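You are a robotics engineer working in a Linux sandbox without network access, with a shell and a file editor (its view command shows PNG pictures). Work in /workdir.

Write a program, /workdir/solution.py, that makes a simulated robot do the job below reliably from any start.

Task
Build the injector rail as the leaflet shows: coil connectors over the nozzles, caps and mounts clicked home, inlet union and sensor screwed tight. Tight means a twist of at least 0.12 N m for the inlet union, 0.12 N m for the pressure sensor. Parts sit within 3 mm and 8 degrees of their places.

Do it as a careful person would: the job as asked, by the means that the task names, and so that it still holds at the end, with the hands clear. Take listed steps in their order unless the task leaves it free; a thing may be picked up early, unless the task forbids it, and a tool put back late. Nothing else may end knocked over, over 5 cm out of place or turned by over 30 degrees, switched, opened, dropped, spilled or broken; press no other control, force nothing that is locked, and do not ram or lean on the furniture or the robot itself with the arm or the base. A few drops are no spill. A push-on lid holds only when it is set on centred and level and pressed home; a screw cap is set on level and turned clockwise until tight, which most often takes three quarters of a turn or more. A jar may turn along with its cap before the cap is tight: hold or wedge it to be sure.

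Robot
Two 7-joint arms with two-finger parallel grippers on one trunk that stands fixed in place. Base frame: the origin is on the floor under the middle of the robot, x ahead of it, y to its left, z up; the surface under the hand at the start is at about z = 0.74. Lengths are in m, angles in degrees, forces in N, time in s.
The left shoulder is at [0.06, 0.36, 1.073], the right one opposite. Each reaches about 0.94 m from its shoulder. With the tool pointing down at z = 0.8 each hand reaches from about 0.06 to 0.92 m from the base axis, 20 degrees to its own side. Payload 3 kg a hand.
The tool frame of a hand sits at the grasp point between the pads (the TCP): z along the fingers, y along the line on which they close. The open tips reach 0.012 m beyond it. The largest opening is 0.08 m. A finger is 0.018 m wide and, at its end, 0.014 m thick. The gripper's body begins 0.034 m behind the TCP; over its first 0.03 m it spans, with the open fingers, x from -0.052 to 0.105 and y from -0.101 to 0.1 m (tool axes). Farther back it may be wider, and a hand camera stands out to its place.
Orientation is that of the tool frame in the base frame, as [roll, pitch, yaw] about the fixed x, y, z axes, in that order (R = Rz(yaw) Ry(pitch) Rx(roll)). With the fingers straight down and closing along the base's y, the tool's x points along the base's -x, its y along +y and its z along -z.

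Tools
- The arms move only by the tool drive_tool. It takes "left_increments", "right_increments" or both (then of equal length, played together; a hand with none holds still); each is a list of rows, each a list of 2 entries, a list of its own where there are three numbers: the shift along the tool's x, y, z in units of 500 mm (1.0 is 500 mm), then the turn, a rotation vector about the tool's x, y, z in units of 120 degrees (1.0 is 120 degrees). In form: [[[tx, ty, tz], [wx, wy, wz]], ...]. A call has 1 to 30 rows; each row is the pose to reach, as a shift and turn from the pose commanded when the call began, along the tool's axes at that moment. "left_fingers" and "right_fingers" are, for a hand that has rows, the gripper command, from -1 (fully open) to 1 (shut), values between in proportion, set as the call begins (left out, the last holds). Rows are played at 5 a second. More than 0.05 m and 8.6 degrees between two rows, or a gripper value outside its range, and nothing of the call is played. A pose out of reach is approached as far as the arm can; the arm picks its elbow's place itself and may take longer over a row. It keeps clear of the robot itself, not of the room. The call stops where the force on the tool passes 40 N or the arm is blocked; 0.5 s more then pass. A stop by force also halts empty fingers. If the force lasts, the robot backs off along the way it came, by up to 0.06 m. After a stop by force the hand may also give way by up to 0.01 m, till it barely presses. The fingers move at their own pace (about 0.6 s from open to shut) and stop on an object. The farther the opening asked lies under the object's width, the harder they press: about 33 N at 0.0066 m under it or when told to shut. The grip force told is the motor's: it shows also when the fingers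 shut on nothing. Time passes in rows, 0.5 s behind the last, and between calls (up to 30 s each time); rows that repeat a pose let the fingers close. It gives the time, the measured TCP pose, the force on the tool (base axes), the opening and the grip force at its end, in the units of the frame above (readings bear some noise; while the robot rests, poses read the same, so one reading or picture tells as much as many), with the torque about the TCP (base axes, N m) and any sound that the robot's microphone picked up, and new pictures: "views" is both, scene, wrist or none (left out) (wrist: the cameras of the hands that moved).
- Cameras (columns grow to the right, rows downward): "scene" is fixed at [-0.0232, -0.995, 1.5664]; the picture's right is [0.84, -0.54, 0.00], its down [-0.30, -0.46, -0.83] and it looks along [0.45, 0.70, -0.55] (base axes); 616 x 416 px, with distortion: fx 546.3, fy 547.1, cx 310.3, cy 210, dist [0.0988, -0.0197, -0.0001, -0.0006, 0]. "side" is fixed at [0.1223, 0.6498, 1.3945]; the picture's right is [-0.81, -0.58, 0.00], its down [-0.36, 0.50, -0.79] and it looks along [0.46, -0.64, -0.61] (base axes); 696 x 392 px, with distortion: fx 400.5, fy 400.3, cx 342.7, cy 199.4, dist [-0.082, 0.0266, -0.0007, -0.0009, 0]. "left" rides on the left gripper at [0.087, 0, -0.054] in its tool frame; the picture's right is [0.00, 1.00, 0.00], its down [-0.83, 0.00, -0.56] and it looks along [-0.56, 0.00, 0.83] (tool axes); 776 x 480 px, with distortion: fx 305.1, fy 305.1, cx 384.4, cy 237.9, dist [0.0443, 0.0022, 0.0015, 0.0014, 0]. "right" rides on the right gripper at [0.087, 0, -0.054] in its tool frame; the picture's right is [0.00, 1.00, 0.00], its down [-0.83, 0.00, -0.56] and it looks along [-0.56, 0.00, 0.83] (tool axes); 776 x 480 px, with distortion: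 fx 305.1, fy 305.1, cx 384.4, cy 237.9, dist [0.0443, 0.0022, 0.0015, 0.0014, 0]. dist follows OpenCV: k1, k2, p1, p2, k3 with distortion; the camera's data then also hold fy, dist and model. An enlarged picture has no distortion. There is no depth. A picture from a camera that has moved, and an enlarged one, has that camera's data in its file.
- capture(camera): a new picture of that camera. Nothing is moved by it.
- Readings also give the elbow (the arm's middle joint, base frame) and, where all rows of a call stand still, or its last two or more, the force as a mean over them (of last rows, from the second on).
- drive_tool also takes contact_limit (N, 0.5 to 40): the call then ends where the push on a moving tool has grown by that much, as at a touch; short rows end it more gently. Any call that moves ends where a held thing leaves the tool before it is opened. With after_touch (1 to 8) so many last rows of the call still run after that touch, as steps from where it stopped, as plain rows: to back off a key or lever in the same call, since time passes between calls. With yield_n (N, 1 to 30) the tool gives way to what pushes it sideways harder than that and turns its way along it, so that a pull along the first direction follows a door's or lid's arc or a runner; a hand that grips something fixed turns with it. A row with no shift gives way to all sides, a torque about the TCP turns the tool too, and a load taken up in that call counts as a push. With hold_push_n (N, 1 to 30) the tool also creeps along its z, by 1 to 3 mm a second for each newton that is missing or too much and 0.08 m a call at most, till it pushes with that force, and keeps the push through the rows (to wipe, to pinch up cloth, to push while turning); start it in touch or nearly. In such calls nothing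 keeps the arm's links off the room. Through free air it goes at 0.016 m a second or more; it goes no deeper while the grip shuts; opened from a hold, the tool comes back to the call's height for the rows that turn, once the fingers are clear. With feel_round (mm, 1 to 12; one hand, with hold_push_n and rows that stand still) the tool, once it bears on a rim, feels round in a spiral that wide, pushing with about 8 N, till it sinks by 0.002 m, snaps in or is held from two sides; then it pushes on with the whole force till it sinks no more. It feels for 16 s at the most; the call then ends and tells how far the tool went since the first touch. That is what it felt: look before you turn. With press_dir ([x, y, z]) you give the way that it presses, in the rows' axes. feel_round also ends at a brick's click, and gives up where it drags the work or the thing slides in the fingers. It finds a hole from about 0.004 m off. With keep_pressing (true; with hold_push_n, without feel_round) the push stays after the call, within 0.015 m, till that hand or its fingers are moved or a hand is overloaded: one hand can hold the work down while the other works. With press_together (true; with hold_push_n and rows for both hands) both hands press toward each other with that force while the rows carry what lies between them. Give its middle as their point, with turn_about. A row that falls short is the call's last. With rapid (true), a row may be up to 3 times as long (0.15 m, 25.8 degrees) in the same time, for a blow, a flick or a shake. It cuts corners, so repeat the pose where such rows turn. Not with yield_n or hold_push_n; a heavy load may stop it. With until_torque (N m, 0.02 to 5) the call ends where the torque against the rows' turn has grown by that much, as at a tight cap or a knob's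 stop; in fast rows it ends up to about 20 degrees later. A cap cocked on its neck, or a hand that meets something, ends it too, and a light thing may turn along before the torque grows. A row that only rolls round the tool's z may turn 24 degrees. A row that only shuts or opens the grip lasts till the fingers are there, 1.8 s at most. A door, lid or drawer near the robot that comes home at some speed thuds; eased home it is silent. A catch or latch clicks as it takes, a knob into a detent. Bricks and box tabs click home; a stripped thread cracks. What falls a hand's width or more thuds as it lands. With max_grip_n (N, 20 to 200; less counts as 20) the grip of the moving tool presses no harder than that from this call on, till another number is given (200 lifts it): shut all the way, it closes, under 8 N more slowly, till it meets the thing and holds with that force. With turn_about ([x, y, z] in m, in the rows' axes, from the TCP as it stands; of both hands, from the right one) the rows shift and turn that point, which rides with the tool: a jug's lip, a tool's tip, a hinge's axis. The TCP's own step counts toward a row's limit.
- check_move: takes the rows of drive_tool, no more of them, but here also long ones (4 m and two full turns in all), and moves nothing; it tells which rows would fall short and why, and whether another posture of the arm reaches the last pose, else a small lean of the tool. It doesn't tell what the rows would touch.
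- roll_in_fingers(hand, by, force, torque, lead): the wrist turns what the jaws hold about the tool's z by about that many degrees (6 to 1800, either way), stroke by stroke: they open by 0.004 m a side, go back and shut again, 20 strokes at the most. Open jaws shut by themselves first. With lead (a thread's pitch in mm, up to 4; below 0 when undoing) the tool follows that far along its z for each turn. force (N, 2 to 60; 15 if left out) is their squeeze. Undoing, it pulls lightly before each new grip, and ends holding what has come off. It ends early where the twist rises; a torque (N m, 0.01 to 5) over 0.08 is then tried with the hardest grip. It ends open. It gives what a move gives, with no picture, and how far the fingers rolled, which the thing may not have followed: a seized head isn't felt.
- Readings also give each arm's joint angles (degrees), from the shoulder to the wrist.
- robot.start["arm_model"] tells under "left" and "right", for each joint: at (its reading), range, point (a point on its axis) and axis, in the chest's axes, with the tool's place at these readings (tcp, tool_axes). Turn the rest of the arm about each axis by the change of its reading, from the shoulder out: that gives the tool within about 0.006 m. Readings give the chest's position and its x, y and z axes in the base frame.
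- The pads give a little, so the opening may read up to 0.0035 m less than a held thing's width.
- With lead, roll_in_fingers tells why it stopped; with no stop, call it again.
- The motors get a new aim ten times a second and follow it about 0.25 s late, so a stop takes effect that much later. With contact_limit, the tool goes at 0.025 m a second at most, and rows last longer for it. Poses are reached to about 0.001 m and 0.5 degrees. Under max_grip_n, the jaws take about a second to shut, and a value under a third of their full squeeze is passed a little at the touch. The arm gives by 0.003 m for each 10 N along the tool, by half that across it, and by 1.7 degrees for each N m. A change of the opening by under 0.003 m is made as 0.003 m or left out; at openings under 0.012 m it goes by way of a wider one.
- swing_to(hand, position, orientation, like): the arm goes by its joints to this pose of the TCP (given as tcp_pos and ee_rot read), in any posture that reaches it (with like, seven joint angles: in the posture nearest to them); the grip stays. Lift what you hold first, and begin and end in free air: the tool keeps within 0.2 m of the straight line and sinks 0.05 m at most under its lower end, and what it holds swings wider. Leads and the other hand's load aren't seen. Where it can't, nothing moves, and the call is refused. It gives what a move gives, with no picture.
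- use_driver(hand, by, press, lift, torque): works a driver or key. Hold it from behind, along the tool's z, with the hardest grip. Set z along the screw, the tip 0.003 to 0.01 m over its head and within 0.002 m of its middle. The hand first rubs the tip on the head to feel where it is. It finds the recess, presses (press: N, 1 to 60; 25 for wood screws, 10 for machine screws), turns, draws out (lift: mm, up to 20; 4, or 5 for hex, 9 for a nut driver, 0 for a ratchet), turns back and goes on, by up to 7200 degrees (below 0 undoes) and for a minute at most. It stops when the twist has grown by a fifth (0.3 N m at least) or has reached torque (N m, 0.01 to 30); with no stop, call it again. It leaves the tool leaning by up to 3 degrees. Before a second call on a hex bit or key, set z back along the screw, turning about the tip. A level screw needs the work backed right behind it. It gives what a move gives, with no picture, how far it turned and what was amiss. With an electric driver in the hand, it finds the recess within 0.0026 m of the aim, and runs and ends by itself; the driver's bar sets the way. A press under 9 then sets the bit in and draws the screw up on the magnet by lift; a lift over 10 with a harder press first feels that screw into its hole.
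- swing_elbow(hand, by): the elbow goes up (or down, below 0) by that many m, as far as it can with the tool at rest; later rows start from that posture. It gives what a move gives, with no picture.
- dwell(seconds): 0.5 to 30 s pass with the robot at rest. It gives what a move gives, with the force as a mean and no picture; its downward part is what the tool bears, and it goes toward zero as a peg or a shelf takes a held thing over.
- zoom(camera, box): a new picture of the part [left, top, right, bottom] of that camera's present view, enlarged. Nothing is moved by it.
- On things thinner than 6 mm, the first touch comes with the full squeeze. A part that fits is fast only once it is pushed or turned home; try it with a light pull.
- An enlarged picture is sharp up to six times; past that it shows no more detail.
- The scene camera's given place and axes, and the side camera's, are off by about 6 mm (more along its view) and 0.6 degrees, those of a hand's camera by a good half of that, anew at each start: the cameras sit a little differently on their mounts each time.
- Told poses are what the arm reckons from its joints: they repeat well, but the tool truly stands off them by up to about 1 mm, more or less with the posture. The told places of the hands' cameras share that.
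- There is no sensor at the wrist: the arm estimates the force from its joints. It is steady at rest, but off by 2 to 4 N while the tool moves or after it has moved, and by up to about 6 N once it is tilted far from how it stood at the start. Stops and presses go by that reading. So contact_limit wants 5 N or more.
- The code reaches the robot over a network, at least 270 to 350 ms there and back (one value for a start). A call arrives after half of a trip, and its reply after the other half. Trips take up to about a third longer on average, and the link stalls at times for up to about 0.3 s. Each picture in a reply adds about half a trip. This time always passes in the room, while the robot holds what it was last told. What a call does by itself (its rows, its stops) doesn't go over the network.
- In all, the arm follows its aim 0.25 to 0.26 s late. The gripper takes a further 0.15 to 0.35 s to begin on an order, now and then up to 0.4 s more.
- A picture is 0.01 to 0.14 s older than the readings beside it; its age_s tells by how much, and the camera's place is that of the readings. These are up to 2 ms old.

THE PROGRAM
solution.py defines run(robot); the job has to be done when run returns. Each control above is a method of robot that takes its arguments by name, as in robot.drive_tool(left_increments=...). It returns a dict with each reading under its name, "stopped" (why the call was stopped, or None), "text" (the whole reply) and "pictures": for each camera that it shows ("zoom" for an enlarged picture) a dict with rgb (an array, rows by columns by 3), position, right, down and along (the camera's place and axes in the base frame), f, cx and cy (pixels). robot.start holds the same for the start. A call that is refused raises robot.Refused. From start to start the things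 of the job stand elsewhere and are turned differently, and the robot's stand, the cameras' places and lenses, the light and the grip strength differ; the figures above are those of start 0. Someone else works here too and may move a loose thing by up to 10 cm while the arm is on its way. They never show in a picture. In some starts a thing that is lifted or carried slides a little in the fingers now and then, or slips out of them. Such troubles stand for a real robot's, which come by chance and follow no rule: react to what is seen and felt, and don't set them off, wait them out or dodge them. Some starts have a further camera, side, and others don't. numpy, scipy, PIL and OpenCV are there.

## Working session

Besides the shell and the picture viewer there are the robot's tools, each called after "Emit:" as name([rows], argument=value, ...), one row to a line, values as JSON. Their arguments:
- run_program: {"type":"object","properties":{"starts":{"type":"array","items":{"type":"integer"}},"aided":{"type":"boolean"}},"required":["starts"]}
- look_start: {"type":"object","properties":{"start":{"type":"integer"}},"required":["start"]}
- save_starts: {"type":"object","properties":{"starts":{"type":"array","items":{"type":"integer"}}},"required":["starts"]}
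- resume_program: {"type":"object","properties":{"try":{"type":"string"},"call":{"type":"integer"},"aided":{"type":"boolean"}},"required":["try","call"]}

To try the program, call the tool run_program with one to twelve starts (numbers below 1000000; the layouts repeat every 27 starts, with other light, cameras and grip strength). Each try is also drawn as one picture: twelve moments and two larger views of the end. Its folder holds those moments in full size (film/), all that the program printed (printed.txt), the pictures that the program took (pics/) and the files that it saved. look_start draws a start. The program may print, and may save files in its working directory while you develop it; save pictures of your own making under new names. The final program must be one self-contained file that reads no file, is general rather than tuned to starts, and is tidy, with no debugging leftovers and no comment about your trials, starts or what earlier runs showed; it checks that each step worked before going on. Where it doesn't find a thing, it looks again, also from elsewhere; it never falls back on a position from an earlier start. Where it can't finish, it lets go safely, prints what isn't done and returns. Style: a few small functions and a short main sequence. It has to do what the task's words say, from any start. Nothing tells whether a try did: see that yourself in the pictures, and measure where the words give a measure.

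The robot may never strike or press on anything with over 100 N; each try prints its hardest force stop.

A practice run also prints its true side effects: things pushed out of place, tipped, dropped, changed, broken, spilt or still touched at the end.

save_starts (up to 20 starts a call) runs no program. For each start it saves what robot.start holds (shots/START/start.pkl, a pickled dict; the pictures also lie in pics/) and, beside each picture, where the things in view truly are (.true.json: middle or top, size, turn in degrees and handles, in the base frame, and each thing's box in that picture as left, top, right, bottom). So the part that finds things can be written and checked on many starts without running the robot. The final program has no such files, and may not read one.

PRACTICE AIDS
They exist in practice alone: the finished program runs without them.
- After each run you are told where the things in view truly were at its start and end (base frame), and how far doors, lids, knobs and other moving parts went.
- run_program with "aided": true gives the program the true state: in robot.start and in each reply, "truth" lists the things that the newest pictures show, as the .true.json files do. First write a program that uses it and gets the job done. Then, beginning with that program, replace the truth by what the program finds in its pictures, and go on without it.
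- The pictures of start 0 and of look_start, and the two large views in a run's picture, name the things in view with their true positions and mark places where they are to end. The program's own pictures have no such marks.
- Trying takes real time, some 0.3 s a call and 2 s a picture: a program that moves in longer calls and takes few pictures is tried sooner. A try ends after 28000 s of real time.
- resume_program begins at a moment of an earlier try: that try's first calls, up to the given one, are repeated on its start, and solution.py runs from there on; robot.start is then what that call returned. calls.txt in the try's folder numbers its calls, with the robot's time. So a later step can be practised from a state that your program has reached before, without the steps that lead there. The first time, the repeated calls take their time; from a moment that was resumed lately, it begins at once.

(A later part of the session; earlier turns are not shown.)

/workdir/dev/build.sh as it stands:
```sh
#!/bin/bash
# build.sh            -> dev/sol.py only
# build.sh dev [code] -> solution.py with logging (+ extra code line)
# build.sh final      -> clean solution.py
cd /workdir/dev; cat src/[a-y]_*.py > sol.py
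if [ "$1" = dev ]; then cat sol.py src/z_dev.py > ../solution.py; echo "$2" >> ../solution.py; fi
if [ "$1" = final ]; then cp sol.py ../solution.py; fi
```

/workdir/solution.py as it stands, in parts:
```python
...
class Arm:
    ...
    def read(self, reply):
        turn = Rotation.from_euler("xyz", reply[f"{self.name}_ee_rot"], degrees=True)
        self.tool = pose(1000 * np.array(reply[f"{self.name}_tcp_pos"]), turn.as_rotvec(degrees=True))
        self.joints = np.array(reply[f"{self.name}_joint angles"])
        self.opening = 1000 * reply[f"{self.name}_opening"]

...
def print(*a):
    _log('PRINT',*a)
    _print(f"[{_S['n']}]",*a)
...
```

View /workdir/runs/042_start356/film.png

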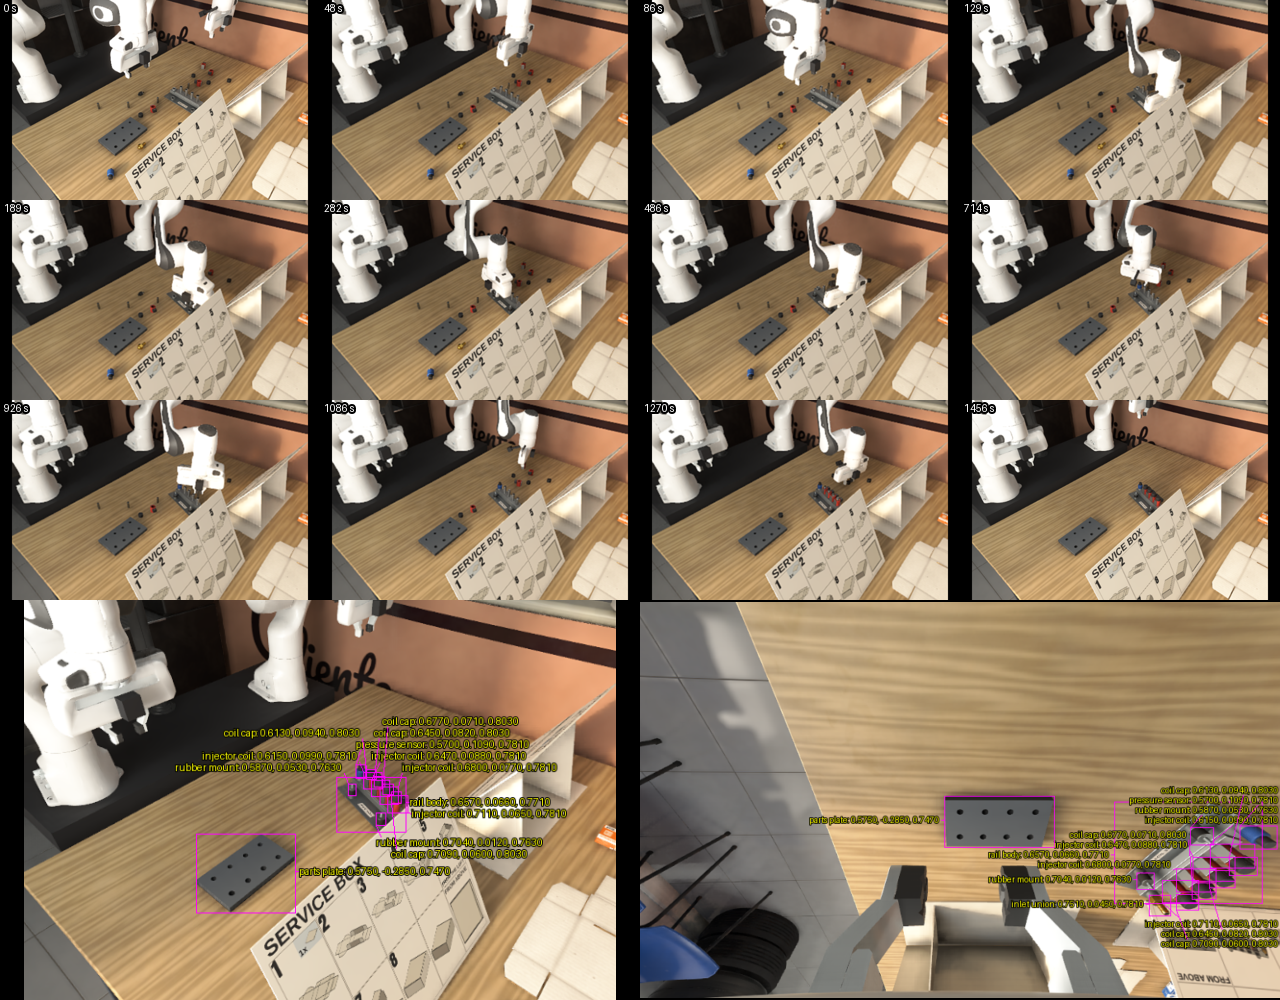

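```bash
cd /workdir/dev; ./build.sh final; wc ../solution.py; python -m pyflakes ../solution.py 2>&1 | head; python - <<'E'
import ast,re
src=open('/workdir/solution.py').read()
t=ast.parse(src)
names=set()
for n in ast.walk(t):
    if isinstance(n,(ast.FunctionDef,ast.ClassDef)): names.add(n.name)
    if isinstance(n,(ast.Import,ast.ImportFrom)):
        for a in n.names: names.add(a.asname or a.name)
for n in t.body:
    if isinstance(n,ast.Assign):
        for x in ast.walk(n.targets[0]):
            if isinstance(x,ast.Name): names.add(x.id)
for k in sorted(names):
    c=len(re.findall(r'\b'+k+r'\b',src))
    if c<2: print('unused',k)
print(max(len(l) for l in src.splitlines()))
E
grep -n "open(\|pickle\|truth\|imwrite" ../solution.py; ls ../runs/042_start356
```

```text
 1741  9805 79148 ../solution.py
python3.13: No module named pyflakes
unused run
118
b0068.pkl
b0078.pkl
b0085.pkl
b0094.pkl
b0108.pkl
b0110.pkl
b0117.pkl
b0126.pkl
b0138.pkl
b0140.pkl
b0147.pkl
b0156.pkl
b0169.pkl
b0244.pkl
b0247.pkl
b0254.pkl
b0263.pkl
b0276.pkl
b0359.pkl
b0362.pkl
b0368.pkl
b0379.pkl
b0381.pkl
b0387.pkl
b0397.pkl
b0399.pkl
b0406.pkl
b0416.pkl
b0420.pkl
b0427.pkl
b0440.pkl
b0444.pkl
b0451.pkl
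b0461.pkl
b0463.pkl
b0469.pkl
b0479.pkl
b0481.pkl
b0487.pkl
b0497.pkl
b0500.pkl
b0506.pkl
b0516.pkl
b0519.pkl
b0525.pkl
b0537.pkl
b0539.pkl
b0545.pkl
b0557.pkl
b0559.pkl
b0565.pkl
b0578.pkl
b0580.pkl
b0588.pkl
b0600.pkl
calls.txt
film
film.png
log.txt
pics
printed.txt
solution.py
survey.pkl
v0007_scan.pkl
v0008_id.pkl
v0009_id.pkl
v0010_id.pkl
v0011_id.pkl
v0012_id.pkl
v0013_id.pkl
v0014_id.pkl
v0015_id.pkl
v0016_id.pkl
v0017_id.pkl
v0018_id.pkl
v0019_id.pkl
v0021_scan.pkl
v0022_id.pkl
v0023_id.pkl
v0024_id.pkl
v0025_id.pkl
v0026_id.pkl
v0027_id.pkl
v0029_scan.pkl
v0030_id.pkl
v0032_scan.pkl
v0033_id.pkl
v0035_scan.pkl
v0036_id.pkl
v0037_id.pkl
v0039_scan.pkl
v0040_id.pkl
v0047_scan.pkl
v0048_id.pkl
v0050_scan.pkl
v0051_id.pkl
v0052_id.pkl
v0053_id.pkl
v0054_id.pkl
v0055_id.pkl
v0057_scan.pkl
v0058_id.pkl
v0059_id.pkl
v0061_scan.pkl
v0062_id.pkl
v0064_scan.pkl
v0065_id.pkl
v0067_scan.pkl
v0068_id.pkl
v0071_sight_rail.pkl
v0078_sight_rail.pkl
v0081_id.pkl
v0087_check_grip.pkl
v0090_hand_over.pkl
v0097_check_grip.pkl
v0098_sight_rail.pkl
v0100_check_grip.pkl
v0101_sight_rail.pkl
v0109_sight_rail.pkl
v0110_presence.pkl
v0113_id.pkl
v0119_check_grip.pkl
v0122_hand_over.pkl
v0129_check_grip.pkl
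v0130_sight_rail.pkl
v0132_check_grip.pkl
v0133_sight_rail.pkl
v0139_sight_rail.pkl
v0140_presence.pkl
v0143_id.pkl
v0149_check_grip.pkl
v0152_hand_over.pkl
v0159_check_grip.pkl
v0160_sight_rail.pkl
v0162_check_grip.pkl
v0163_sight_rail.pkl
v0173_sight_rail.pkl
v0174_presence.pkl
v0246_sight_rail.pkl
v0247_presence.pkl
v0250_id.pkl
v0256_check_grip.pkl
v0259_hand_over.pkl
v0266_check_grip.pkl
v0267_sight_rail.pkl
v0269_check_grip.pkl
v0270_sight_rail.pkl
v0278_sight_rail.pkl
v0279_presence.pkl
v0361_sight_rail.pkl
v0362_presence.pkl
v0364_id.pkl
v0370_check_grip.pkl
v0371_sight_rail.pkl
v0373_check_grip.pkl
v0374_sight_rail.pkl
v0380_sight_rail.pkl
v0381_presence.pkl
v0383_id.pkl
v0389_check_grip.pkl
v0390_sight_rail.pkl
v0392_check_grip.pkl
v0393_sight_rail.pkl
v0398_sight_rail.pkl
v0399_presence.pkl
v0402_id.pkl
v0408_check_grip.pkl
v0409_sight_rail.pkl
v0411_check_grip.pkl
v0412_sight_rail.pkl
v0419_sight_rail.pkl
v0420_presence.pkl
v0423_id.pkl
v0429_check_grip.pkl
v0431_check_grip.pkl
v0433_sight_rail.pkl
v0435_check_grip.pkl
v0436_sight_rail.pkl
v0443_sight_rail.pkl
v0444_presence.pkl
v0447_id.pkl
v0453_check_grip.pkl
v0454_sight_rail.pkl
v0456_check_grip.pkl
v0457_sight_rail.pkl
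v0462_sight_rail.pkl
v0463_inspect.pkl
v0463_presence.pkl
v0465_id.pkl
v0471_check_grip.pkl
v0472_sight_rail.pkl
v0474_check_grip.pkl
v0475_sight_rail.pkl
v0480_sight_rail.pkl
v0481_inspect.pkl
v0481_presence.pkl
v0483_id.pkl
v0489_check_grip.pkl
v0490_sight_rail.pkl
v0492_check_grip.pkl
v0493_sight_rail.pkl
v0499_sight_rail.pkl
v0500_inspect.pkl
v0500_presence.pkl
v0502_id.pkl
v0508_check_grip.pkl
v0509_sight_rail.pkl
v0511_check_grip.pkl
v0512_sight_rail.pkl
v0518_sight_rail.pkl
v0519_inspect.pkl
v0519_presence.pkl
v0521_id.pkl
v0527_check_grip.pkl
v0528_sight_rail.pkl
v0530_check_grip.pkl
v0531_sight_rail.pkl
v0538_sight_rail.pkl
v0539_presence.pkl
v0541_id.pkl
v0547_check_grip.pkl
v0548_sight_rail.pkl
v0550_check_grip.pkl
v0551_sight_rail.pkl
v0558_sight_rail.pkl
v0559_presence.pkl
v0561_id.pkl
v0567_check_grip.pkl
v0568_sight_rail.pkl
v0570_check_grip.pkl
v0571_sight_rail.pkl
v0579_sight_rail.pkl
v0580_presence.pkl
v0584_id.pkl
v0590_check_grip.pkl
v0591_sight_rail.pkl
v0593_check_grip.pkl
v0594_sight_rail.pkl
v0603_sight_rail.pkl
v0604_presence.pkl
```

```bash
cd /workdir; cp solution.py dev/final_043.py; df -h /workdir | tail -1
```

```text
/dev/vda        252G  5.2G   76G   7% /
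```

Emit:
run_program(starts=[360,361,362,363,364,365,366,367,368,369,370,371])

```text
start 360: the program ran to its end; ended at 1487 s after 622 calls; force stops 0; side effects: none; picture: runs/043_start360/film.png
truly, at the start (base frame, m): rail body middle [0.768, -0.015, 0.771], turned 25.0 degrees; plunger middle [0.449, -0.251, 0.757], turned 128.0 degrees; injector coil middle [0.829, 0.174, 0.754], turned -89.0 degrees; plunger middle [0.666, -0.446, 0.757], turned 68.0 degrees; injector coil middle [0.667, 0.265, 0.754], turned -4.0 degrees; plunger middle [0.616, -0.076, 0.757], turned -127.0 degrees; injector coil middle [0.792, 0.117, 0.754], turned 50.0 degrees; plunger middle [0.673, -0.147, 0.757], turned -32.0 degrees; injector coil middle [0.477, 0.42, 0.754], turned 79.0 degrees; rubber mount middle [0.793, -0.231, 0.75], turned -121.0 degrees; rubber mount middle [0.615, -0.157, 0.75], turned -137.0 degrees; inlet union middle [0.793, -0.33, 0.749], turned -179.0 degrees; pressure sensor middle [0.418, -0.152, 0.751], turned -42.0 degrees; coil cap middle [0.601, 0.115, 0.748], turned 149.0 degrees; coil cap middle [0.548, -0.05, 0.748], turned -20.0 degrees; coil cap middle [0.81, 0.44, 0.748], turned -174.0 degrees
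truly, at the end (base frame, m): rail body middle [0.696, 0.0, 0.771], turned 39.0 degrees; injector coil middle [0.747, 0.019, 0.781], turned 39.0 degrees; injector coil middle [0.667, -0.046, 0.781], turned 39.0 degrees; plunger middle [0.743, 0.023, 0.79], turned -131.0 degrees; injector coil middle [0.72, -0.003, 0.781], turned 39.0 degrees; plunger middle [0.69, -0.02, 0.79], turned -37.0 degrees; injector coil middle [0.694, -0.024, 0.781], turned 39.0 degrees; rubber mount middle [0.625, -0.012, 0.763], turned -52.0 degrees; rubber mount middle [0.721, 0.067, 0.763], turned -66.0 degrees; inlet union middle [0.628, -0.07, 0.781], turned -96.0 degrees; pressure sensor middle [0.777, 0.052, 0.781], turned 10.0 degrees; coil cap middle [0.69, -0.02, 0.803], turned 145.0 degrees; coil cap middle [0.663, -0.041, 0.803], turned 4.0 degrees; coil cap middle [0.742, 0.023, 0.803], turned 150.0 degrees; coil cap middle [0.716, 0.002, 0.803], turned -94.0 degrees; parts plate middle [0.675, -0.285, 0.747], turned -90.0 degrees
The rail is built.

start 361: the program ran to its end; ended at 1525 s after 634 calls; force stops 0; side effects: none; picture: runs/043_start361/film.png
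truly, at the start (base frame, m): rail body middle [0.438, 0.139, 0.771], turned -59.0 degrees; plunger middle [0.656, -0.221, 0.757], turned -176.0 degrees; injector coil middle [0.615, 0.424, 0.754], turned 46.0 degrees; plunger middle [0.563, -0.044, 0.757], turned -147.0 degrees; injector coil middle [0.504, 0.435, 0.754], turned 35.0 degrees; plunger middle [0.389, -0.172, 0.757], turned 101.0 degrees; injector coil middle [0.696, 0.231, 0.754], turned 82.0 degrees; plunger middle [0.697, -0.267, 0.757], turned 17.0 degrees; injector coil middle [0.465, 0.36, 0.754], turned 153.0 degrees; rubber mount middle [0.712, -0.074, 0.75], turned -60.0 degrees; rubber mount middle [0.454, -0.047, 0.75], turned -147.0 degrees; inlet union middle [0.78, -0.128, 0.749], turned 4.0 degrees; pressure sensor middle [0.615, 0.029, 0.751], turned -11.0 degrees; coil cap middle [0.754, 0.042, 0.748], turned 21.0 degrees; coil cap middle [0.643, 0.127, 0.748], turned -152.0 degrees; coil cap middle [0.725, 0.329, 0.748], turned 106.0 degrees
truly, at the end (base frame, m): rail body middle [0.441, 0.136, 0.771], turned -60.0 degrees; plunger middle [0.422, 0.145, 0.79], turned 94.0 degrees; injector coil middle [0.418, 0.141, 0.781], turned -60.0 degrees; plunger middle [0.405, 0.175, 0.79], turned -148.0 degrees; injector coil middle [0.401, 0.172, 0.781], turned -60.0 degrees; plunger middle [0.456, 0.087, 0.79], turned 174.0 degrees; injector coil middle [0.452, 0.083, 0.781], turned -59.0 degrees; plunger middle [0.439, 0.115, 0.79], turned 61.0 degrees; injector coil middle [0.435, 0.112, 0.781], turned -60.0 degrees; rubber mount middle [0.503, 0.1, 0.763], turned -149.0 degrees; rubber mount middle [0.44, 0.208, 0.763], turned -135.0 degrees; inlet union middle [0.383, 0.213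, 0.781], turned -90.0 degrees; pressure sensor middle [0.479, 0.047, 0.781], turned 166.0 degrees; coil cap middle [0.456, 0.086, 0.803], turned -54.0 degrees; coil cap middle [0.405, 0.174, 0.803], turned -152.0 degrees; coil cap middle [0.439, 0.116, 0.803], turned 63.0 degrees
Setback: the left hand did not get hold of the cap.
The rail is built.

start 362: the program ran to its end; ended at 1406 s after 592 calls; force stops 0; side effects: none; picture: runs/043_start362/film.png
truly, at the start (base frame, m): rail body middle [0.558, -0.055, 0.771], turned 3.0 degrees; plunger middle [0.617, -0.216, 0.757], turned 114.0 degrees; injector coil middle [0.694, 0.051, 0.754], turned -15.0 degrees; plunger middle [0.495, -0.448, 0.757], turned -12.0 degrees; injector coil middle [0.62, 0.394, 0.754], turned 32.0 degrees; plunger middle [0.585, -0.164, 0.757], turned -129.0 degrees; injector coil middle [0.75, 0.017, 0.754], turned -58.0 degrees; plunger middle [0.687, -0.249, 0.757], turned 98.0 degrees; injector coil middle [0.618, 0.243, 0.754], turned -19.0 degrees; rubber mount middle [0.481, -0.393, 0.75], turned 110.0 degrees; rubber mount middle [0.654, -0.318, 0.75], turned 1.0 degrees; inlet union middle [0.745, -0.173, 0.749], turned 94.0 degrees; pressure sensor middle [0.454, -0.332, 0.751], turned -14.0 degrees; coil cap middle [0.366, 0.234, 0.748], turned 42.0 degrees; coil cap middle [0.699, 0.149, 0.748], turned -90.0 degrees; coil cap middle [0.563, 0.057, 0.748], turned -108.0 degrees
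truly, at the end (base frame, m): rail body middle [0.565, -0.055, 0.771], turned 0.0 degrees; plunger middle [0.547, -0.066, 0.79], turned 70.0 degrees; injector coil middle [0.582, -0.072, 0.781], turned 1.0 degrees; plunger middle [0.616, -0.066, 0.79], turned -29.0 degrees; injector coil middle [0.548, -0.073, 0.781], turned 0.0 degrees; plunger middle [0.582, -0.067, 0.79], turned -146.0 degrees; injector coil middle [0.616, -0.072, 0.781], turned 2.0 degrees; plunger middle [0.513, -0.067, 0.79], turned 99.0 degrees; injector coil middle [0.513, -0.073, 0.781], turned -1.0 degrees; rubber mount middle [0.502, -0.02, 0.763], turned -89.0 degrees; rubber mount middle [0.626, -0.019, 0.763], turned -105.0 degrees; inlet union middle [0.469, -0.067, 0.781], turned -105.0 degrees; pressure sensor middle [0.661, -0.066, 0.781], turned -15.0 degrees; coil cap middle [0.616, -0.066, 0.803], turned 73.0 degrees; coil cap middle [0.582, -0.067, 0.803], turned -90.0 degrees; coil cap middle [0.514, -0.067, 0.803], turned -126.0 degrees
Setback: the right hand fell short: out of reach.
The rail is built.

start 363: the program ran to its end; ended at 1466 s after 608 calls; force stops 0; side effects: none; picture: runs/043_start363/film.png
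truly, at the start (base frame, m): rail body middle [0.525, -0.033, 0.771], turned 79.0 degrees; plunger middle [0.584, -0.333, 0.757], turned 35.0 degrees; injector coil middle [0.691, 0.163, 0.754], turned 52.0 degrees; plunger middle [0.755, -0.1, 0.757], turned -12.0 degrees; injector coil middle [0.592, 0.341, 0.754], turned -164.0 degrees; plunger middle [0.632, -0.059, 0.757], turned -44.0 degrees; injector coil middle [0.498, 0.252, 0.754], turned -98.0 degrees; plunger middle [0.693, -0.128, 0.757], turned 56.0 degrees; injector coil middle [0.823, 0.262, 0.754], turned -121.0 degrees; rubber mount middle [0.558, -0.246, 0.75], turned -103.0 degrees; rubber mount middle [0.639, -0.103, 0.75], turned -141.0 degrees; inlet union middle [0.5, -0.35, 0.749], turned 96.0 degrees; pressure sensor middle [0.719, 0.028, 0.751], turned 92.0 degrees; coil cap middle [0.803, -0.003, 0.748], turned 64.0 degrees; coil cap middle [0.768, 0.166, 0.748], turned -97.0 degrees; coil cap middle [0.632, 0.146, 0.748], turned -59.0 degrees
truly, at the end (base frame, m): rail body middle [0.527, -0.038, 0.771], turned 76.0 degrees; plunger middle [0.525, -0.09, 0.79], turned 46.0 degrees; injector coil middle [0.54, -0.059, 0.781], turned 76.0 degrees; plunger middle [0.551, 0.008, 0.79], turned -11.0 degrees; injector coil middle [0.531, -0.092, 0.781], turned 76.0 degrees; plunger middle [0.534, -0.058, 0.79], turned -29.0 degrees; injector coil middle [0.548, -0.027, 0.781], turned 76.0 degrees; plunger middle [0.543, -0.024, 0.79], turned 56.0 degrees; injector coil middle [0.556, 0.006, 0.781], turned 76.0 degrees; rubber mount middle [0.477, -0.09, 0.763], turned -13.0 degrees; rubber mount middle [0.508, 0.031, 0.763], turned -30.0 degrees; inlet union middle [0.514, -0.134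, 0.781], turned 45.0 degrees; pressure sensor middle [0.562, 0.052, 0.781], turned 31.0 degrees; coil cap middle [0.551, 0.008, 0.803], turned 5.0 degrees; coil cap middle [0.534, -0.058, 0.803], turned -156.0 degrees; coil cap middle [0.526, -0.09, 0.803], turned -59.0 degrees
Setback: the right hand did not get hold of the inlet union.
The rail is built.

start 364: the program ran to its end; ended at 1699 s after 751 calls; force stops 0; side effects: none; picture: runs/043_start364/film.png
truly, at the start (base frame, m): rail body middle [0.619, 0.058, 0.771], turned -92.0 degrees; plunger middle [0.68, -0.225, 0.757], turned -162.0 degrees; injector coil middle [0.49, 0.052, 0.754], turned -32.0 degrees; plunger middle [0.594, -0.09, 0.757], turned 175.0 degrees; injector coil middle [0.709, 0.19, 0.754], turned -17.0 degrees; plunger middle [0.663, -0.134, 0.757], turned -116.0 degrees; injector coil middle [0.606, 0.267, 0.754], turned -145.0 degrees; plunger middle [0.666, -0.173, 0.757], turned -108.0 degrees; injector coil middle [0.719, 0.355, 0.754], turned -111.0 degrees; rubber mount middle [0.424, -0.347, 0.75], turned -120.0 degrees; rubber mount middle [0.726, -0.292, 0.75], turned 117.0 degrees; inlet union middle [0.749, -0.088, 0.749], turned 105.0 degrees; pressure sensor middle [0.707, -0.145, 0.751], turned 23.0 degrees; coil cap middle [0.532, -0.031, 0.748], turned 142.0 degrees; coil cap middle [0.394, 0.193, 0.748], turned 80.0 degrees; coil cap middle [0.717, 0.289, 0.748], turned 106.0 degrees
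truly, at the end (base frame, m): rail body middle [0.625, 0.063, 0.771], turned -92.0 degrees; plunger middle [0.613, 0.046, 0.79], turned -120.0 degrees; injector coil middle [0.608, 0.046, 0.781], turned -91.0 degrees; plunger middle [0.614, 0.08, 0.79], turned 167.0 degrees; injector coil middle [0.61, 0.114, 0.781], turned -92.0 degrees; plunger middle [0.612, 0.011, 0.79], turned -85.0 degrees; injector coil middle [0.609, 0.08, 0.781], turned -92.0 degrees; plunger middle [0.615, 0.114, 0.79], turned -125.0 degrees; injector coil middle [0.607, 0.011, 0.781], turned -91.0 degrees; rubber mount middle [0.659, -0.001, 0.763], turned -4.0 degrees; rubber mount middle [0.662, 0.123, 0.763], turned 3.0 degrees; inlet union middle [0.617, 0.159, 0.781], turned -46.0 degrees; pressure sensor middle [0.611, -0.033, 0.781], turned 28.0 degrees; coil cap middle [0.613, 0.046, 0.803], turned 52.0 degrees; coil cap middle [0.614, 0.08, 0.803], turned 79.0 degrees; coil cap middle [0.612, 0.012, 0.803], turned -151.0 degrees
Setback: the cap is not where it was.
Setback: the cap is not where it was.
Setback: the cap is not where it was.
Setback: the cap is not where it was.
The rail is built.

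start 365: the program ran to its end; ended at 1538 s after 634 calls; force stops 0; side effects: none; picture: runs/043_start365/film.png
truly, at the start (base frame, m): rail body middle [0.724, 0.01, 0.771], turned -94.0 degrees; plunger middle [0.821, -0.042, 0.757], turned -122.0 degrees; injector coil middle [0.601, 0.275, 0.754], turned -13.0 degrees; plunger middle [0.593, -0.091, 0.757], turned 16.0 degrees; injector coil middle [0.845, 0.179, 0.754], turned -38.0 degrees; plunger middle [0.467, -0.17, 0.757], turned -18.0 degrees; injector coil middle [0.593, 0.417, 0.754], turned 161.0 degrees; plunger middle [0.871, -0.234, 0.757], turned 0.0 degrees; injector coil middle [0.649, 0.336, 0.754], turned -157.0 degrees; rubber mount middle [0.628, -0.408, 0.75], turned 159.0 degrees; rubber mount middle [0.59, -0.218, 0.75], turned 85.0 degrees; inlet union middle [0.566, 0.08, 0.749], turned 89.0 degrees; pressure sensor middle [0.573, -0.001, 0.751], turned -135.0 degrees; coil cap middle [0.802, 0.325, 0.748], turned 105.0 degrees; coil cap middle [0.697, 0.174, 0.748], turned 165.0 degrees; coil cap middle [0.503, 0.085, 0.748], turned 12.0 degrees
truly, at the end (base frame, m): rail body middle [0.73, 0.007, 0.771], turned -98.0 degrees; plunger middle [0.716, -0.008, 0.79], turned -115.0 degrees; injector coil middle [0.72, 0.061, 0.781], turned -99.0 degrees; plunger middle [0.726, 0.06, 0.79], turned 11.0 degrees; injector coil middle [0.706, -0.041, 0.781], turned -98.0 degrees; plunger middle [0.721, 0.026, 0.79], turned 3.0 degrees; injector coil middle [0.716, 0.027, 0.781], turned -98.0 degrees; plunger middle [0.712, -0.042, 0.79], turned 33.0 degrees; injector coil middle [0.711, -0.007, 0.781], turned -99.0 degrees; rubber mount middle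 [0.774, 0.064, 0.763], turned -6.0 degrees; rubber mount middle [0.757, -0.059, 0.763], turned -25.0 degrees; inlet union middle [0.732, 0.104, 0.781], turned -52.0 degrees; pressure sensor middle [0.706, -0.086, 0.781], turned 143.0 degrees; coil cap middle [0.716, -0.008, 0.803], turned 94.0 degrees; coil cap middle [0.726, 0.059, 0.803], turned 157.0 degrees; coil cap middle [0.721, 0.026, 0.803], turned 8.0 degrees
Setback: the left hand did not get hold of the coil.
The rail is built.

start 366: the program ran to its end; ended at 1621 s after 657 calls; force stops 0; side effects: none; picture: runs/043_start366/film.png
truly, at the start (base frame, m): rail body middle [0.647, -0.098, 0.771], turned 22.0 degrees; plunger middle [0.721, -0.473, 0.757], turned 143.0 degrees; injector coil middle [0.641, 0.122, 0.754], turned -131.0 degrees; plunger middle [0.474, -0.126, 0.757], turned -50.0 degrees; injector coil middle [0.497, 0.359, 0.754], turned 58.0 degrees; plunger middle [0.769, -0.296, 0.757], turned 136.0 degrees; injector coil middle [0.462, 0.065, 0.754], turned 127.0 degrees; plunger middle [0.447, -0.392, 0.757], turned 41.0 degrees; injector coil middle [0.455, 0.136, 0.754], turned -31.0 degrees; rubber mount middle [0.474, -0.232, 0.75], turned -101.0 degrees; rubber mount middle [0.701, -0.283, 0.75], turned 110.0 degrees; inlet union middle [0.656, 0.056, 0.749], turned 37.0 degrees; pressure sensor middle [0.409, -0.147, 0.751], turned 128.0 degrees; coil cap middle [0.631, 0.336, 0.748], turned 73.0 degrees; coil cap middle [0.731, 0.096, 0.748], turned 106.0 degrees; coil cap middle [0.646, 0.217, 0.748], turned 120.0 degrees
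truly, at the end (base frame, m): rail body middle [0.625, -0.103, 0.771], turned 40.0 degrees; injector coil middle [0.675, -0.084, 0.781], turned 40.0 degrees; plunger middle [0.62, -0.123, 0.79], turned -52.0 degrees; injector coil middle [0.624, -0.127, 0.781], turned 41.0 degrees; plunger middle [0.671, -0.079, 0.79], turned 131.0 degrees; injector coil middle [0.598, -0.149, 0.781], turned 40.0 degrees; injector coil middle [0.65, -0.105, 0.781], turned 40.0 degrees; rubber mount middle [0.555, -0.116, 0.763], turned -51.0 degrees; rubber mount middle [0.649, -0.036, 0.763], turned -63.0 degrees; inlet union middle [0.559, -0.174, 0.781], turned 71.0 degrees; pressure sensor middle [0.705, -0.05, 0.781], turned -4.0 degrees; coil cap middle [0.619, -0.123, 0.803], turned -68.0 degrees; coil cap middle [0.671, -0.079, 0.803], turned -32.0 degrees; coil cap middle [0.645, -0.101, 0.803], turned -20.0 degrees; coil cap middle [0.593, -0.145, 0.803], turned 100.0 degrees; parts plate middle [0.575, -0.335, 0.747], turned -90.0 degrees
Setback: the coil slipped out of the left hand.
The rail is built.

start 367: the program ran to its end; ended at 1593 s after 680 calls; force stops 0; side effects: none; picture: runs/043_start367/film.png
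truly, at the start (base frame, m): rail body middle [0.661, 0.04, 0.771], turned -90.0 degrees; plunger middle [0.571, -0.001, 0.757], turned 120.0 degrees; injector coil middle [0.567, 0.163, 0.754], turned 20.0 degrees; plunger middle [0.503, 0.067, 0.757], turned -150.0 degrees; injector coil middle [0.622, 0.369, 0.754], turned 75.0 degrees; plunger middle [0.747, 0.154, 0.757], turned 106.0 degrees; injector coil middle [0.509, 0.123, 0.754], turned -16.0 degrees; plunger middle [0.735, -0.046, 0.757], turned -174.0 degrees; injector coil middle [0.523, 0.433, 0.754], turned 99.0 degrees; rubber mount middle [0.524, -0.044, 0.75], turned 72.0 degrees; rubber mount middle [0.719, -0.164, 0.75], turned -142.0 degrees; inlet union middle [0.486, -0.168, 0.749], turned -81.0 degrees; pressure sensor middle [0.753, -0.277, 0.751], turned 95.0 degrees; coil cap middle [0.559, 0.039, 0.748], turned -144.0 degrees; coil cap middle [0.64, 0.436, 0.748], turned 27.0 degrees; coil cap middle [0.804, 0.344, 0.748], turned 43.0 degrees
truly, at the end (base frame, m): rail body middle [0.669, 0.039, 0.771], turned -93.0 degrees; plunger middle [0.656, 0.023, 0.79], turned 103.0 degrees; injector coil middle [0.649, -0.011, 0.781], turned -93.0 degrees; plunger middle [0.66, 0.091, 0.79], turned -166.0 degrees; injector coil middle [0.653, 0.058, 0.781], turned -93.0 degrees; plunger middle [0.659, 0.057, 0.79], turned 105.0 degrees; injector coil middle [0.655, 0.091, 0.781], turned -93.0 degrees; plunger middle [0.655, -0.012, 0.79], turned -131.0 degrees; injector coil middle [0.651, 0.023, 0.781], turned -93.0 degrees; rubber mount middle [0.701, -0.024, 0.763], turned -4.0 degrees; rubber mount middle [0.708, 0.099, 0.763], turned -2.0 degrees; inlet union middle [0.663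, 0.136, 0.781], turned -93.0 degrees; pressure sensor middle [0.652, -0.056, 0.781], turned 41.0 degrees; coil cap middle [0.656, 0.023, 0.803], turned 137.0 degrees; coil cap middle [0.658, 0.057, 0.803], turned 22.0 degrees; coil cap middle [0.655, -0.011, 0.803], turned 48.0 degrees
Setback: the inlet union slipped out of the right hand.
Setback: the pressure sensor slipped out of the left hand.
The rail is built.

start 368: the program ran to its end; ended at 1585 s after 624 calls; force stops 0; side effects: none; picture: runs/043_start368/film.png
truly, at the start (base frame, m): rail body middle [0.512, -0.101, 0.771], turned 122.0 degrees; plunger middle [0.712, -0.335, 0.757], turned -146.0 degrees; injector coil middle [0.697, -0.178, 0.754], turned 41.0 degrees; plunger middle [0.69, -0.487, 0.757], turned -119.0 degrees; injector coil middle [0.679, 0.17, 0.754], turned -135.0 degrees; plunger middle [0.478, -0.378, 0.757], turned -150.0 degrees; injector coil middle [0.625, 0.295, 0.754], turned 29.0 degrees; plunger middle [0.724, -0.307, 0.757], turned 23.0 degrees; injector coil middle [0.741, 0.013, 0.754], turned -89.0 degrees; rubber mount middle [0.663, -0.354, 0.75], turned -97.0 degrees; rubber mount middle [0.775, -0.325, 0.75], turned 120.0 degrees; inlet union middle [0.499, -0.471, 0.749], turned -97.0 degrees; pressure sensor middle [0.674, -0.091, 0.751], turned -87.0 degrees; coil cap middle [0.492, 0.198, 0.748], turned 23.0 degrees; coil cap middle [0.412, 0.242, 0.748], turned 142.0 degrees; coil cap middle [0.67, 0.1, 0.748], turned 78.0 degrees
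truly, at the end (base frame, m): rail body middle [0.512, -0.101, 0.771], turned 121.0 degrees; plunger middle [0.531, -0.11, 0.79], turned -145.0 degrees; injector coil middle [0.554, -0.136, 0.781], turned 122.0 degrees; plunger middle [0.549, -0.14, 0.79], turned -120.0 degrees; injector coil middle [0.519, -0.077, 0.781], turned 122.0 degrees; plunger middle [0.496, -0.051, 0.79], turned -150.0 degrees; injector coil middle [0.537, -0.107, 0.781], turned 121.0 degrees; plunger middle [0.514, -0.081, 0.79], turned 36.0 degrees; injector coil middle [0.501, -0.048, 0.781], turned 122.0 degrees; rubber mount middle [0.513, -0.173, 0.763], turned 61.0 degrees; rubber mount middle [0.45, -0.066, 0.763], turned 20.0 degrees; inlet union middle [0.571, -0.178, 0.781], turned 46.0 degrees; pressure sensor middle [0.473, -0.013, 0.781], turned 158.0 degrees; coil cap middle [0.531, -0.11, 0.803], turned -36.0 degrees; coil cap middle [0.514, -0.081, 0.803], turned 143.0 degrees; coil cap middle [0.548, -0.139, 0.803], turned 84.0 degrees
The rail is built.

start 369: the program ran to its end; ended at 1662 s after 741 calls; force stops 0; side effects: none; picture: runs/043_start369/film.png
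truly, at the start (base frame, m): rail body middle [0.678, -0.062, 0.771], turned -173.0 degrees; plunger middle [0.7, -0.462, 0.757], turned -88.0 degrees; injector coil middle [0.654, 0.06, 0.754], turned -164.0 degrees; plunger middle [0.508, -0.312, 0.757], turned 149.0 degrees; injector coil middle [0.582, 0.092, 0.754], turned 81.0 degrees; plunger middle [0.647, -0.168, 0.757], turned 104.0 degrees; injector coil middle [0.679, 0.199, 0.754], turned 144.0 degrees; plunger middle [0.521, -0.2, 0.757], turned 31.0 degrees; injector coil middle [0.565, 0.348, 0.754], turned 143.0 degrees; rubber mount middle [0.763, -0.167, 0.75], turned -172.0 degrees; rubber mount middle [0.804, -0.233, 0.75], turned -77.0 degrees; inlet union middle [0.782, -0.313, 0.749], turned -27.0 degrees; pressure sensor middle [0.442, -0.232, 0.751], turned 156.0 degrees; coil cap middle [0.572, 0.248, 0.748], turned -40.0 degrees; coil cap middle [0.761, 0.087, 0.748], turned 104.0 degrees; coil cap middle [0.71, 0.265, 0.748], turned -172.0 degrees
truly, at the end (base frame, m): rail body middle [0.691, -0.057, 0.771], turned -176.0 degrees; plunger middle [0.741, -0.042, 0.79], turned -85.0 degrees; injector coil middle [0.639, -0.043, 0.781], turned -176.0 degrees; plunger middle [0.673, -0.047, 0.79], turned 153.0 degrees; injector coil middle [0.673, -0.041, 0.781], turned -176.0 degrees; plunger middle [0.639, -0.049, 0.79], turned 77.0 degrees; injector coil middle [0.707, -0.039, 0.781], turned -176.0 degrees; plunger middle [0.708, -0.044, 0.79], turned 42.0 degrees; injector coil middle [0.741, -0.036, 0.781], turned -176.0 degrees; rubber mount middle [0.755, -0.088, 0.763], turned 75.0 degrees; rubber mount middle [0.632, -0.096, 0.763], turned -122.0 degrees; inlet union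 middle [0.786, -0.039, 0.781], turned 50.0 degrees; pressure sensor middle [0.595, -0.052, 0.781], turned 138.0 degrees; coil cap middle [0.707, -0.044, 0.803], turned -33.0 degrees; coil cap middle [0.639, -0.049, 0.803], turned 93.0 degrees; coil cap middle [0.673, -0.047, 0.803], turned -169.0 degrees
Setback: the right hand did not get hold of the pressure sensor.
The rail is built.

start 370: the program ran to its end; ended at 1656 s after 657 calls; force stops 0; side effects: none; picture: runs/043_start370/film.png
truly, at the start (base frame, m): rail body middle [0.48, 0.081, 0.771], turned 62.0 degrees; plunger middle [0.749, -0.094, 0.757], turned -128.0 degrees; injector coil middle [0.647, 0.264, 0.754], turned -144.0 degrees; plunger middle [0.631, 0.046, 0.757], turned 123.0 degrees; injector coil middle [0.665, 0.116, 0.754], turned 147.0 degrees; plunger middle [0.671, -0.049, 0.757], turned 20.0 degrees; injector coil middle [0.563, 0.284, 0.754], turned 8.0 degrees; plunger middle [0.601, 0.047, 0.757], turned 152.0 degrees; injector coil middle [0.571, 0.353, 0.754], turned 68.0 degrees; rubber mount middle [0.694, -0.299, 0.75], turned 82.0 degrees; rubber mount middle [0.428, -0.118, 0.75], turned 65.0 degrees; inlet union middle [0.437, -0.339, 0.749], turned 67.0 degrees; pressure sensor middle [0.424, -0.23, 0.751], turned 76.0 degrees; coil cap middle [0.764, -0.036, 0.748], turned -68.0 degrees; coil cap middle [0.643, 0.472, 0.748], turned 134.0 degrees; coil cap middle [0.705, 0.183, 0.748], turned 84.0 degrees
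truly, at the end (base frame, m): rail body middle [0.486, 0.081, 0.771], turned 60.0 degrees; plunger middle [0.521, 0.119, 0.79], turned -74.0 degrees; injector coil middle [0.509, 0.087, 0.781], turned 59.0 degrees; plunger middle [0.487, 0.06, 0.79], turned 115.0 degrees; injector coil middle [0.475, 0.028, 0.781], turned 60.0 degrees; plunger middle [0.504, 0.09, 0.79], turned 20.0 degrees; injector coil middle [0.527, 0.116, 0.781], turned 60.0 degrees; plunger middle [0.47, 0.031, 0.79], turned 107.0 degrees; injector coil middle [0.492, 0.057, 0.781], turned 60.0 degrees; rubber mount middle [0.424, 0.045, 0.763], turned -31.0 degrees; rubber mount middle [0.486, 0.152, 0.763], turned -27.0 degrees; inlet union middle [0.447, -0.008, 0.781], turned -60.0 degrees; pressure sensor middle [0.544, 0.158, 0.781], turned 14.0 degrees; coil cap middle [0.521, 0.119, 0.803], turned -114.0 degrees; coil cap middle [0.47, 0.031, 0.803], turned 14.0 degrees; coil cap middle [0.504, 0.09, 0.803], turned -20.0 degrees
Setback: the coil slipped out of the left hand.
Setback: the coil slipped out of the left hand.
The rail is built.

start 371: the program ran to its end; ended at 1797 s after 740 calls; force stops 0; side effects: none; picture: runs/043_start371/film.png
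truly, at the start (base frame, m): rail body middle [0.743, 0.065, 0.771], turned -89.0 degrees; plunger middle [0.441, -0.116, 0.757], turned 86.0 degrees; injector coil middle [0.866, 0.025, 0.754], turned 166.0 degrees; plunger middle [0.501, 0.045, 0.757], turned 91.0 degrees; injector coil middle [0.557, 0.513, 0.754], turned 63.0 degrees; plunger middle [0.554, -0.036, 0.757], turned 133.0 degrees; injector coil middle [0.516, 0.096, 0.754], turned -132.0 degrees; plunger middle [0.824, -0.367, 0.757], turned 22.0 degrees; injector coil middle [0.538, 0.162, 0.754], turned -101.0 degrees; rubber mount middle [0.632, -0.067, 0.75], turned -12.0 degrees; rubber mount middle [0.795, -0.283, 0.75], turned -150.0 degrees; inlet union middle [0.578, 0.018, 0.749], turned 23.0 degrees; pressure sensor middle [0.771, -0.141, 0.751], turned 68.0 degrees; coil cap middle [0.833, 0.358, 0.748], turned 80.0 degrees; coil cap middle [0.589, 0.244, 0.748], turned 162.0 degrees; coil cap middle [0.596, 0.371, 0.748], turned -18.0 degrees
truly, at the end (base frame, m): rail body middle [0.736, 0.059, 0.771], turned -101.0 degrees; plunger middle [0.721, 0.044, 0.79], turned 114.0 degrees; injector coil middle [0.716, 0.046, 0.781], turned -101.0 degrees; plunger middle [0.734, 0.111, 0.79], turned 62.0 degrees; injector coil middle [0.722, 0.079, 0.781], turned -101.0 degrees; plunger middle [0.727, 0.078, 0.79], turned 136.0 degrees; injector coil middle [0.709, 0.012, 0.781], turned -101.0 degrees; plunger middle [0.715, 0.011, 0.79], turned 69.0 degrees; injector coil middle [0.729, 0.113, 0.781], turned -101.0 degrees; rubber mount middle [0.759, -0.009, 0.763], turned -27.0 degrees; rubber mount middle [0.782, 0.113, 0.763], turned -10.0 degrees; inlet union middle [0.743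, 0.155, 0.781], turned -61.0 degrees; pressure sensor middle [0.706, -0.033, 0.781], turned 68.0 degrees; coil cap middle [0.715, 0.011, 0.803], turned 70.0 degrees; coil cap middle [0.734, 0.111, 0.803], turned 166.0 degrees; coil cap middle [0.728, 0.078, 0.803], turned -28.0 degrees
Setback: the pressure sensor slipped out of the right hand.
Setback: the coil slipped out of the left hand.
Setback: the coil slipped out of the left hand.
The rail is built.
```

View /workdir/runs/043_start364/film.png

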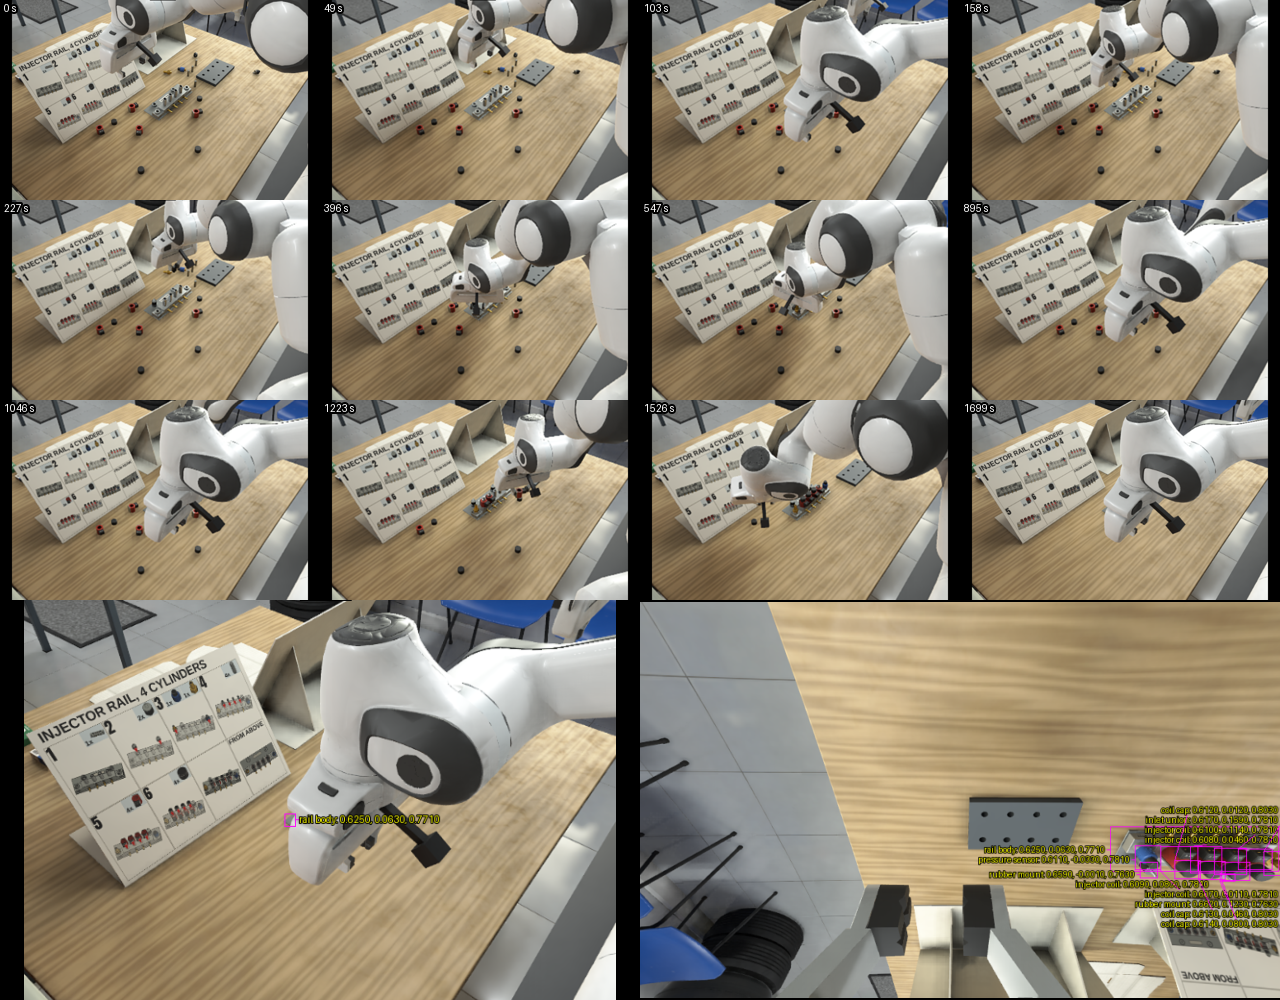

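```bash
cd /workdir; ls runs/043_start364 runs/043_start364/film; ls runs/043_start364/pics | tail -20; tail -150 runs/043_start364/calls.txt | cut -c1-170
```

```text
runs/043_start364:
calls.txt
film
film.png
pics
printed.txt
solution.py

runs/043_start364/film:
00_0s.png
01_49s.png
02_103s.png
03_158s.png
04_227s.png
05_396s.png
06_547s.png
07_895s.png
08_1046s.png
09_1223s.png
10_1526s.png
11_1699s.png
774_zoom.json
774_zoom.png
778_zoom.json
778_zoom.png
791_zoom.json
791_zoom.png
792_zoom.json
792_zoom.png
798_zoom.json
798_zoom.png
799_zoom.json
799_zoom.png
801_zoom.json
801_zoom.png
802_zoom.json
802_zoom.png
809_zoom.json
809_zoom.png
810_zoom.json
810_zoom.png
601 1472.8 s drive_tool
602 1475.2 s drive_tool
603 1483.8 s drive_tool
604 1488.0 s drive_tool
605 1489.5 s drive_tool
606 1491.4 s drive_tool
607 1491.9 s zoom
608 1493.5 s zoom
609 1495.8 s swing_to
610 1496.2 s zoom
611 1496.9 s zoom
612 1499.3 s swing_to
613 1499.7 s zoom
614 1500.3 s zoom
615 1501.2 s zoom
616 1502.1 s zoom
617 1503.1 s zoom
618 1504.0 s zoom
619 1505.0 s zoom
620 1505.9 s zoom
621 1506.8 s zoom
622 1507.7 s zoom
623 1508.6 s zoom
624 1509.5 s zoom
625 1510.5 s zoom
626 1511.4 s zoom
627 1512.3 s zoom
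628 1514.4 s swing_to
629 1514.7 s zoom
630 1515.3 s zoom
631 1516.2 s zoom
632 1517.0 s zoom
633 1517.9 s zoom
634 1518.8 s zoom
635 1522.0 s swing_to
636 1526.0 s swing_to
637 1527.6 s swing_to
638 1527.9 s zoom
639 1528.6 s zoom
640 1531.6 s swing_to
641 1531.9 s zoom
642 1532.5 s zoom
643 1533.4 s zoom
644 1534.3 s zoom
645 1535.3 s zoom
646 1536.3 s zoom
647 1537.3 s zoom
648 1538.2 s zoom
649 1539.0 s zoom
650 1539.8 s zoom
651 1540.8 s zoom
652 1541.7 s zoom
653 1542.7 s zoom
654 1545.5 s swing_to
655 1545.9 s zoom
656 1546.5 s zoom
657 1547.5 s zoom
658 1548.4 s zoom
659 1549.3 s zoom
660 1550.4 s zoom
661 1552.5 s zoom
662 1553.3 s zoom
663 1557.5 s swing_to
664 1557.8 s zoom
665 1558.5 s zoom
666 1561.0 s swing_to
667 1561.4 s zoom
668 1562.0 s zoom
669 1562.9 s zoom
670 1563.8 s zoom
671 1564.7 s zoom
672 1565.7 s zoom
673 1566.6 s zoom
674 1567.5 s zoom
675 1568.4 s zoom
676 1569.3 s zoom
677 1570.2 s zoom
678 1571.1 s zoom
679 1573.9 s swing_to
680 1574.2 s zoom
681 1574.8 s zoom
682 1575.6 s zoom
683 1576.6 s zoom
684 1577.6 s zoom
685 1578.6 s zoom
686 1579.5 s zoom
687 1581.6 s zoom
688 1584.8 s swing_to
689 1588.1 s swing_to
690 1589.8 s swing_to
691 1590.1 s zoom
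692 1590.8 s zoom
693 1593.8 s swing_to
694 1594.2 s zoom
695 1594.8 s zoom
696 1595.7 s zoom
697 1596.6 s zoom
698 1597.5 s zoom
699 1598.4 s zoom
700 1599.3 s zoom
701 1600.2 s zoom
702 1601.1 s zoom
703 1602.0 s zoom
704 1602.9 s zoom
705 1603.9 s zoom
706 1604.8 s zoom
707 1606.8 s swing_to
708 1607.2 s zoom
709 1607.7 s zoom
710 1608.6 s zoom
711 1609.5 s zoom
712 1610.3 s zoom
713 1611.2 s zoom
714 1613.2 s zoom
715 1615.9 s swing_to
716 1618.7 s swing_to
717 1621.0 s swing_to
718 1621.3 s zoom
719 1627.1 s drive_tool
720 1629.5 s drive_tool
721 1631.1 s drive_tool
722 1633.3 s drive_tool
723 1635.6 s swing_to
724 1640.6 s swing_to
725 1642.0 s swing_to
726 1647.3 s drive_tool
727 1649.7 s drive_tool
728 1651.8 s drive_tool
729 1654.0 s drive_tool
730 1658.3 s swing_to
731 1658.6 s zoom
732 1660.2 s zoom
733 1665.9 s drive_tool
734 1668.3 s drive_tool
735 1669.9 s drive_tool
736 1672.1 s drive_tool
737 1674.1 s swing_to
738 1674.4 s zoom
739 1675.3 s zoom
740 1679.7 s drive_tool
741 1680.0 s zoom
742 1680.9 s zoom
743 1683.0 s drive_tool
744 1686.0 s drive_tool
745 1690.3 s drive_tool
746 1691.7 s drive_tool
747 1693.5 s drive_tool
748 1694.0 s zoom
749 1695.5 s zoom
750 1699.0 s swing_to
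```

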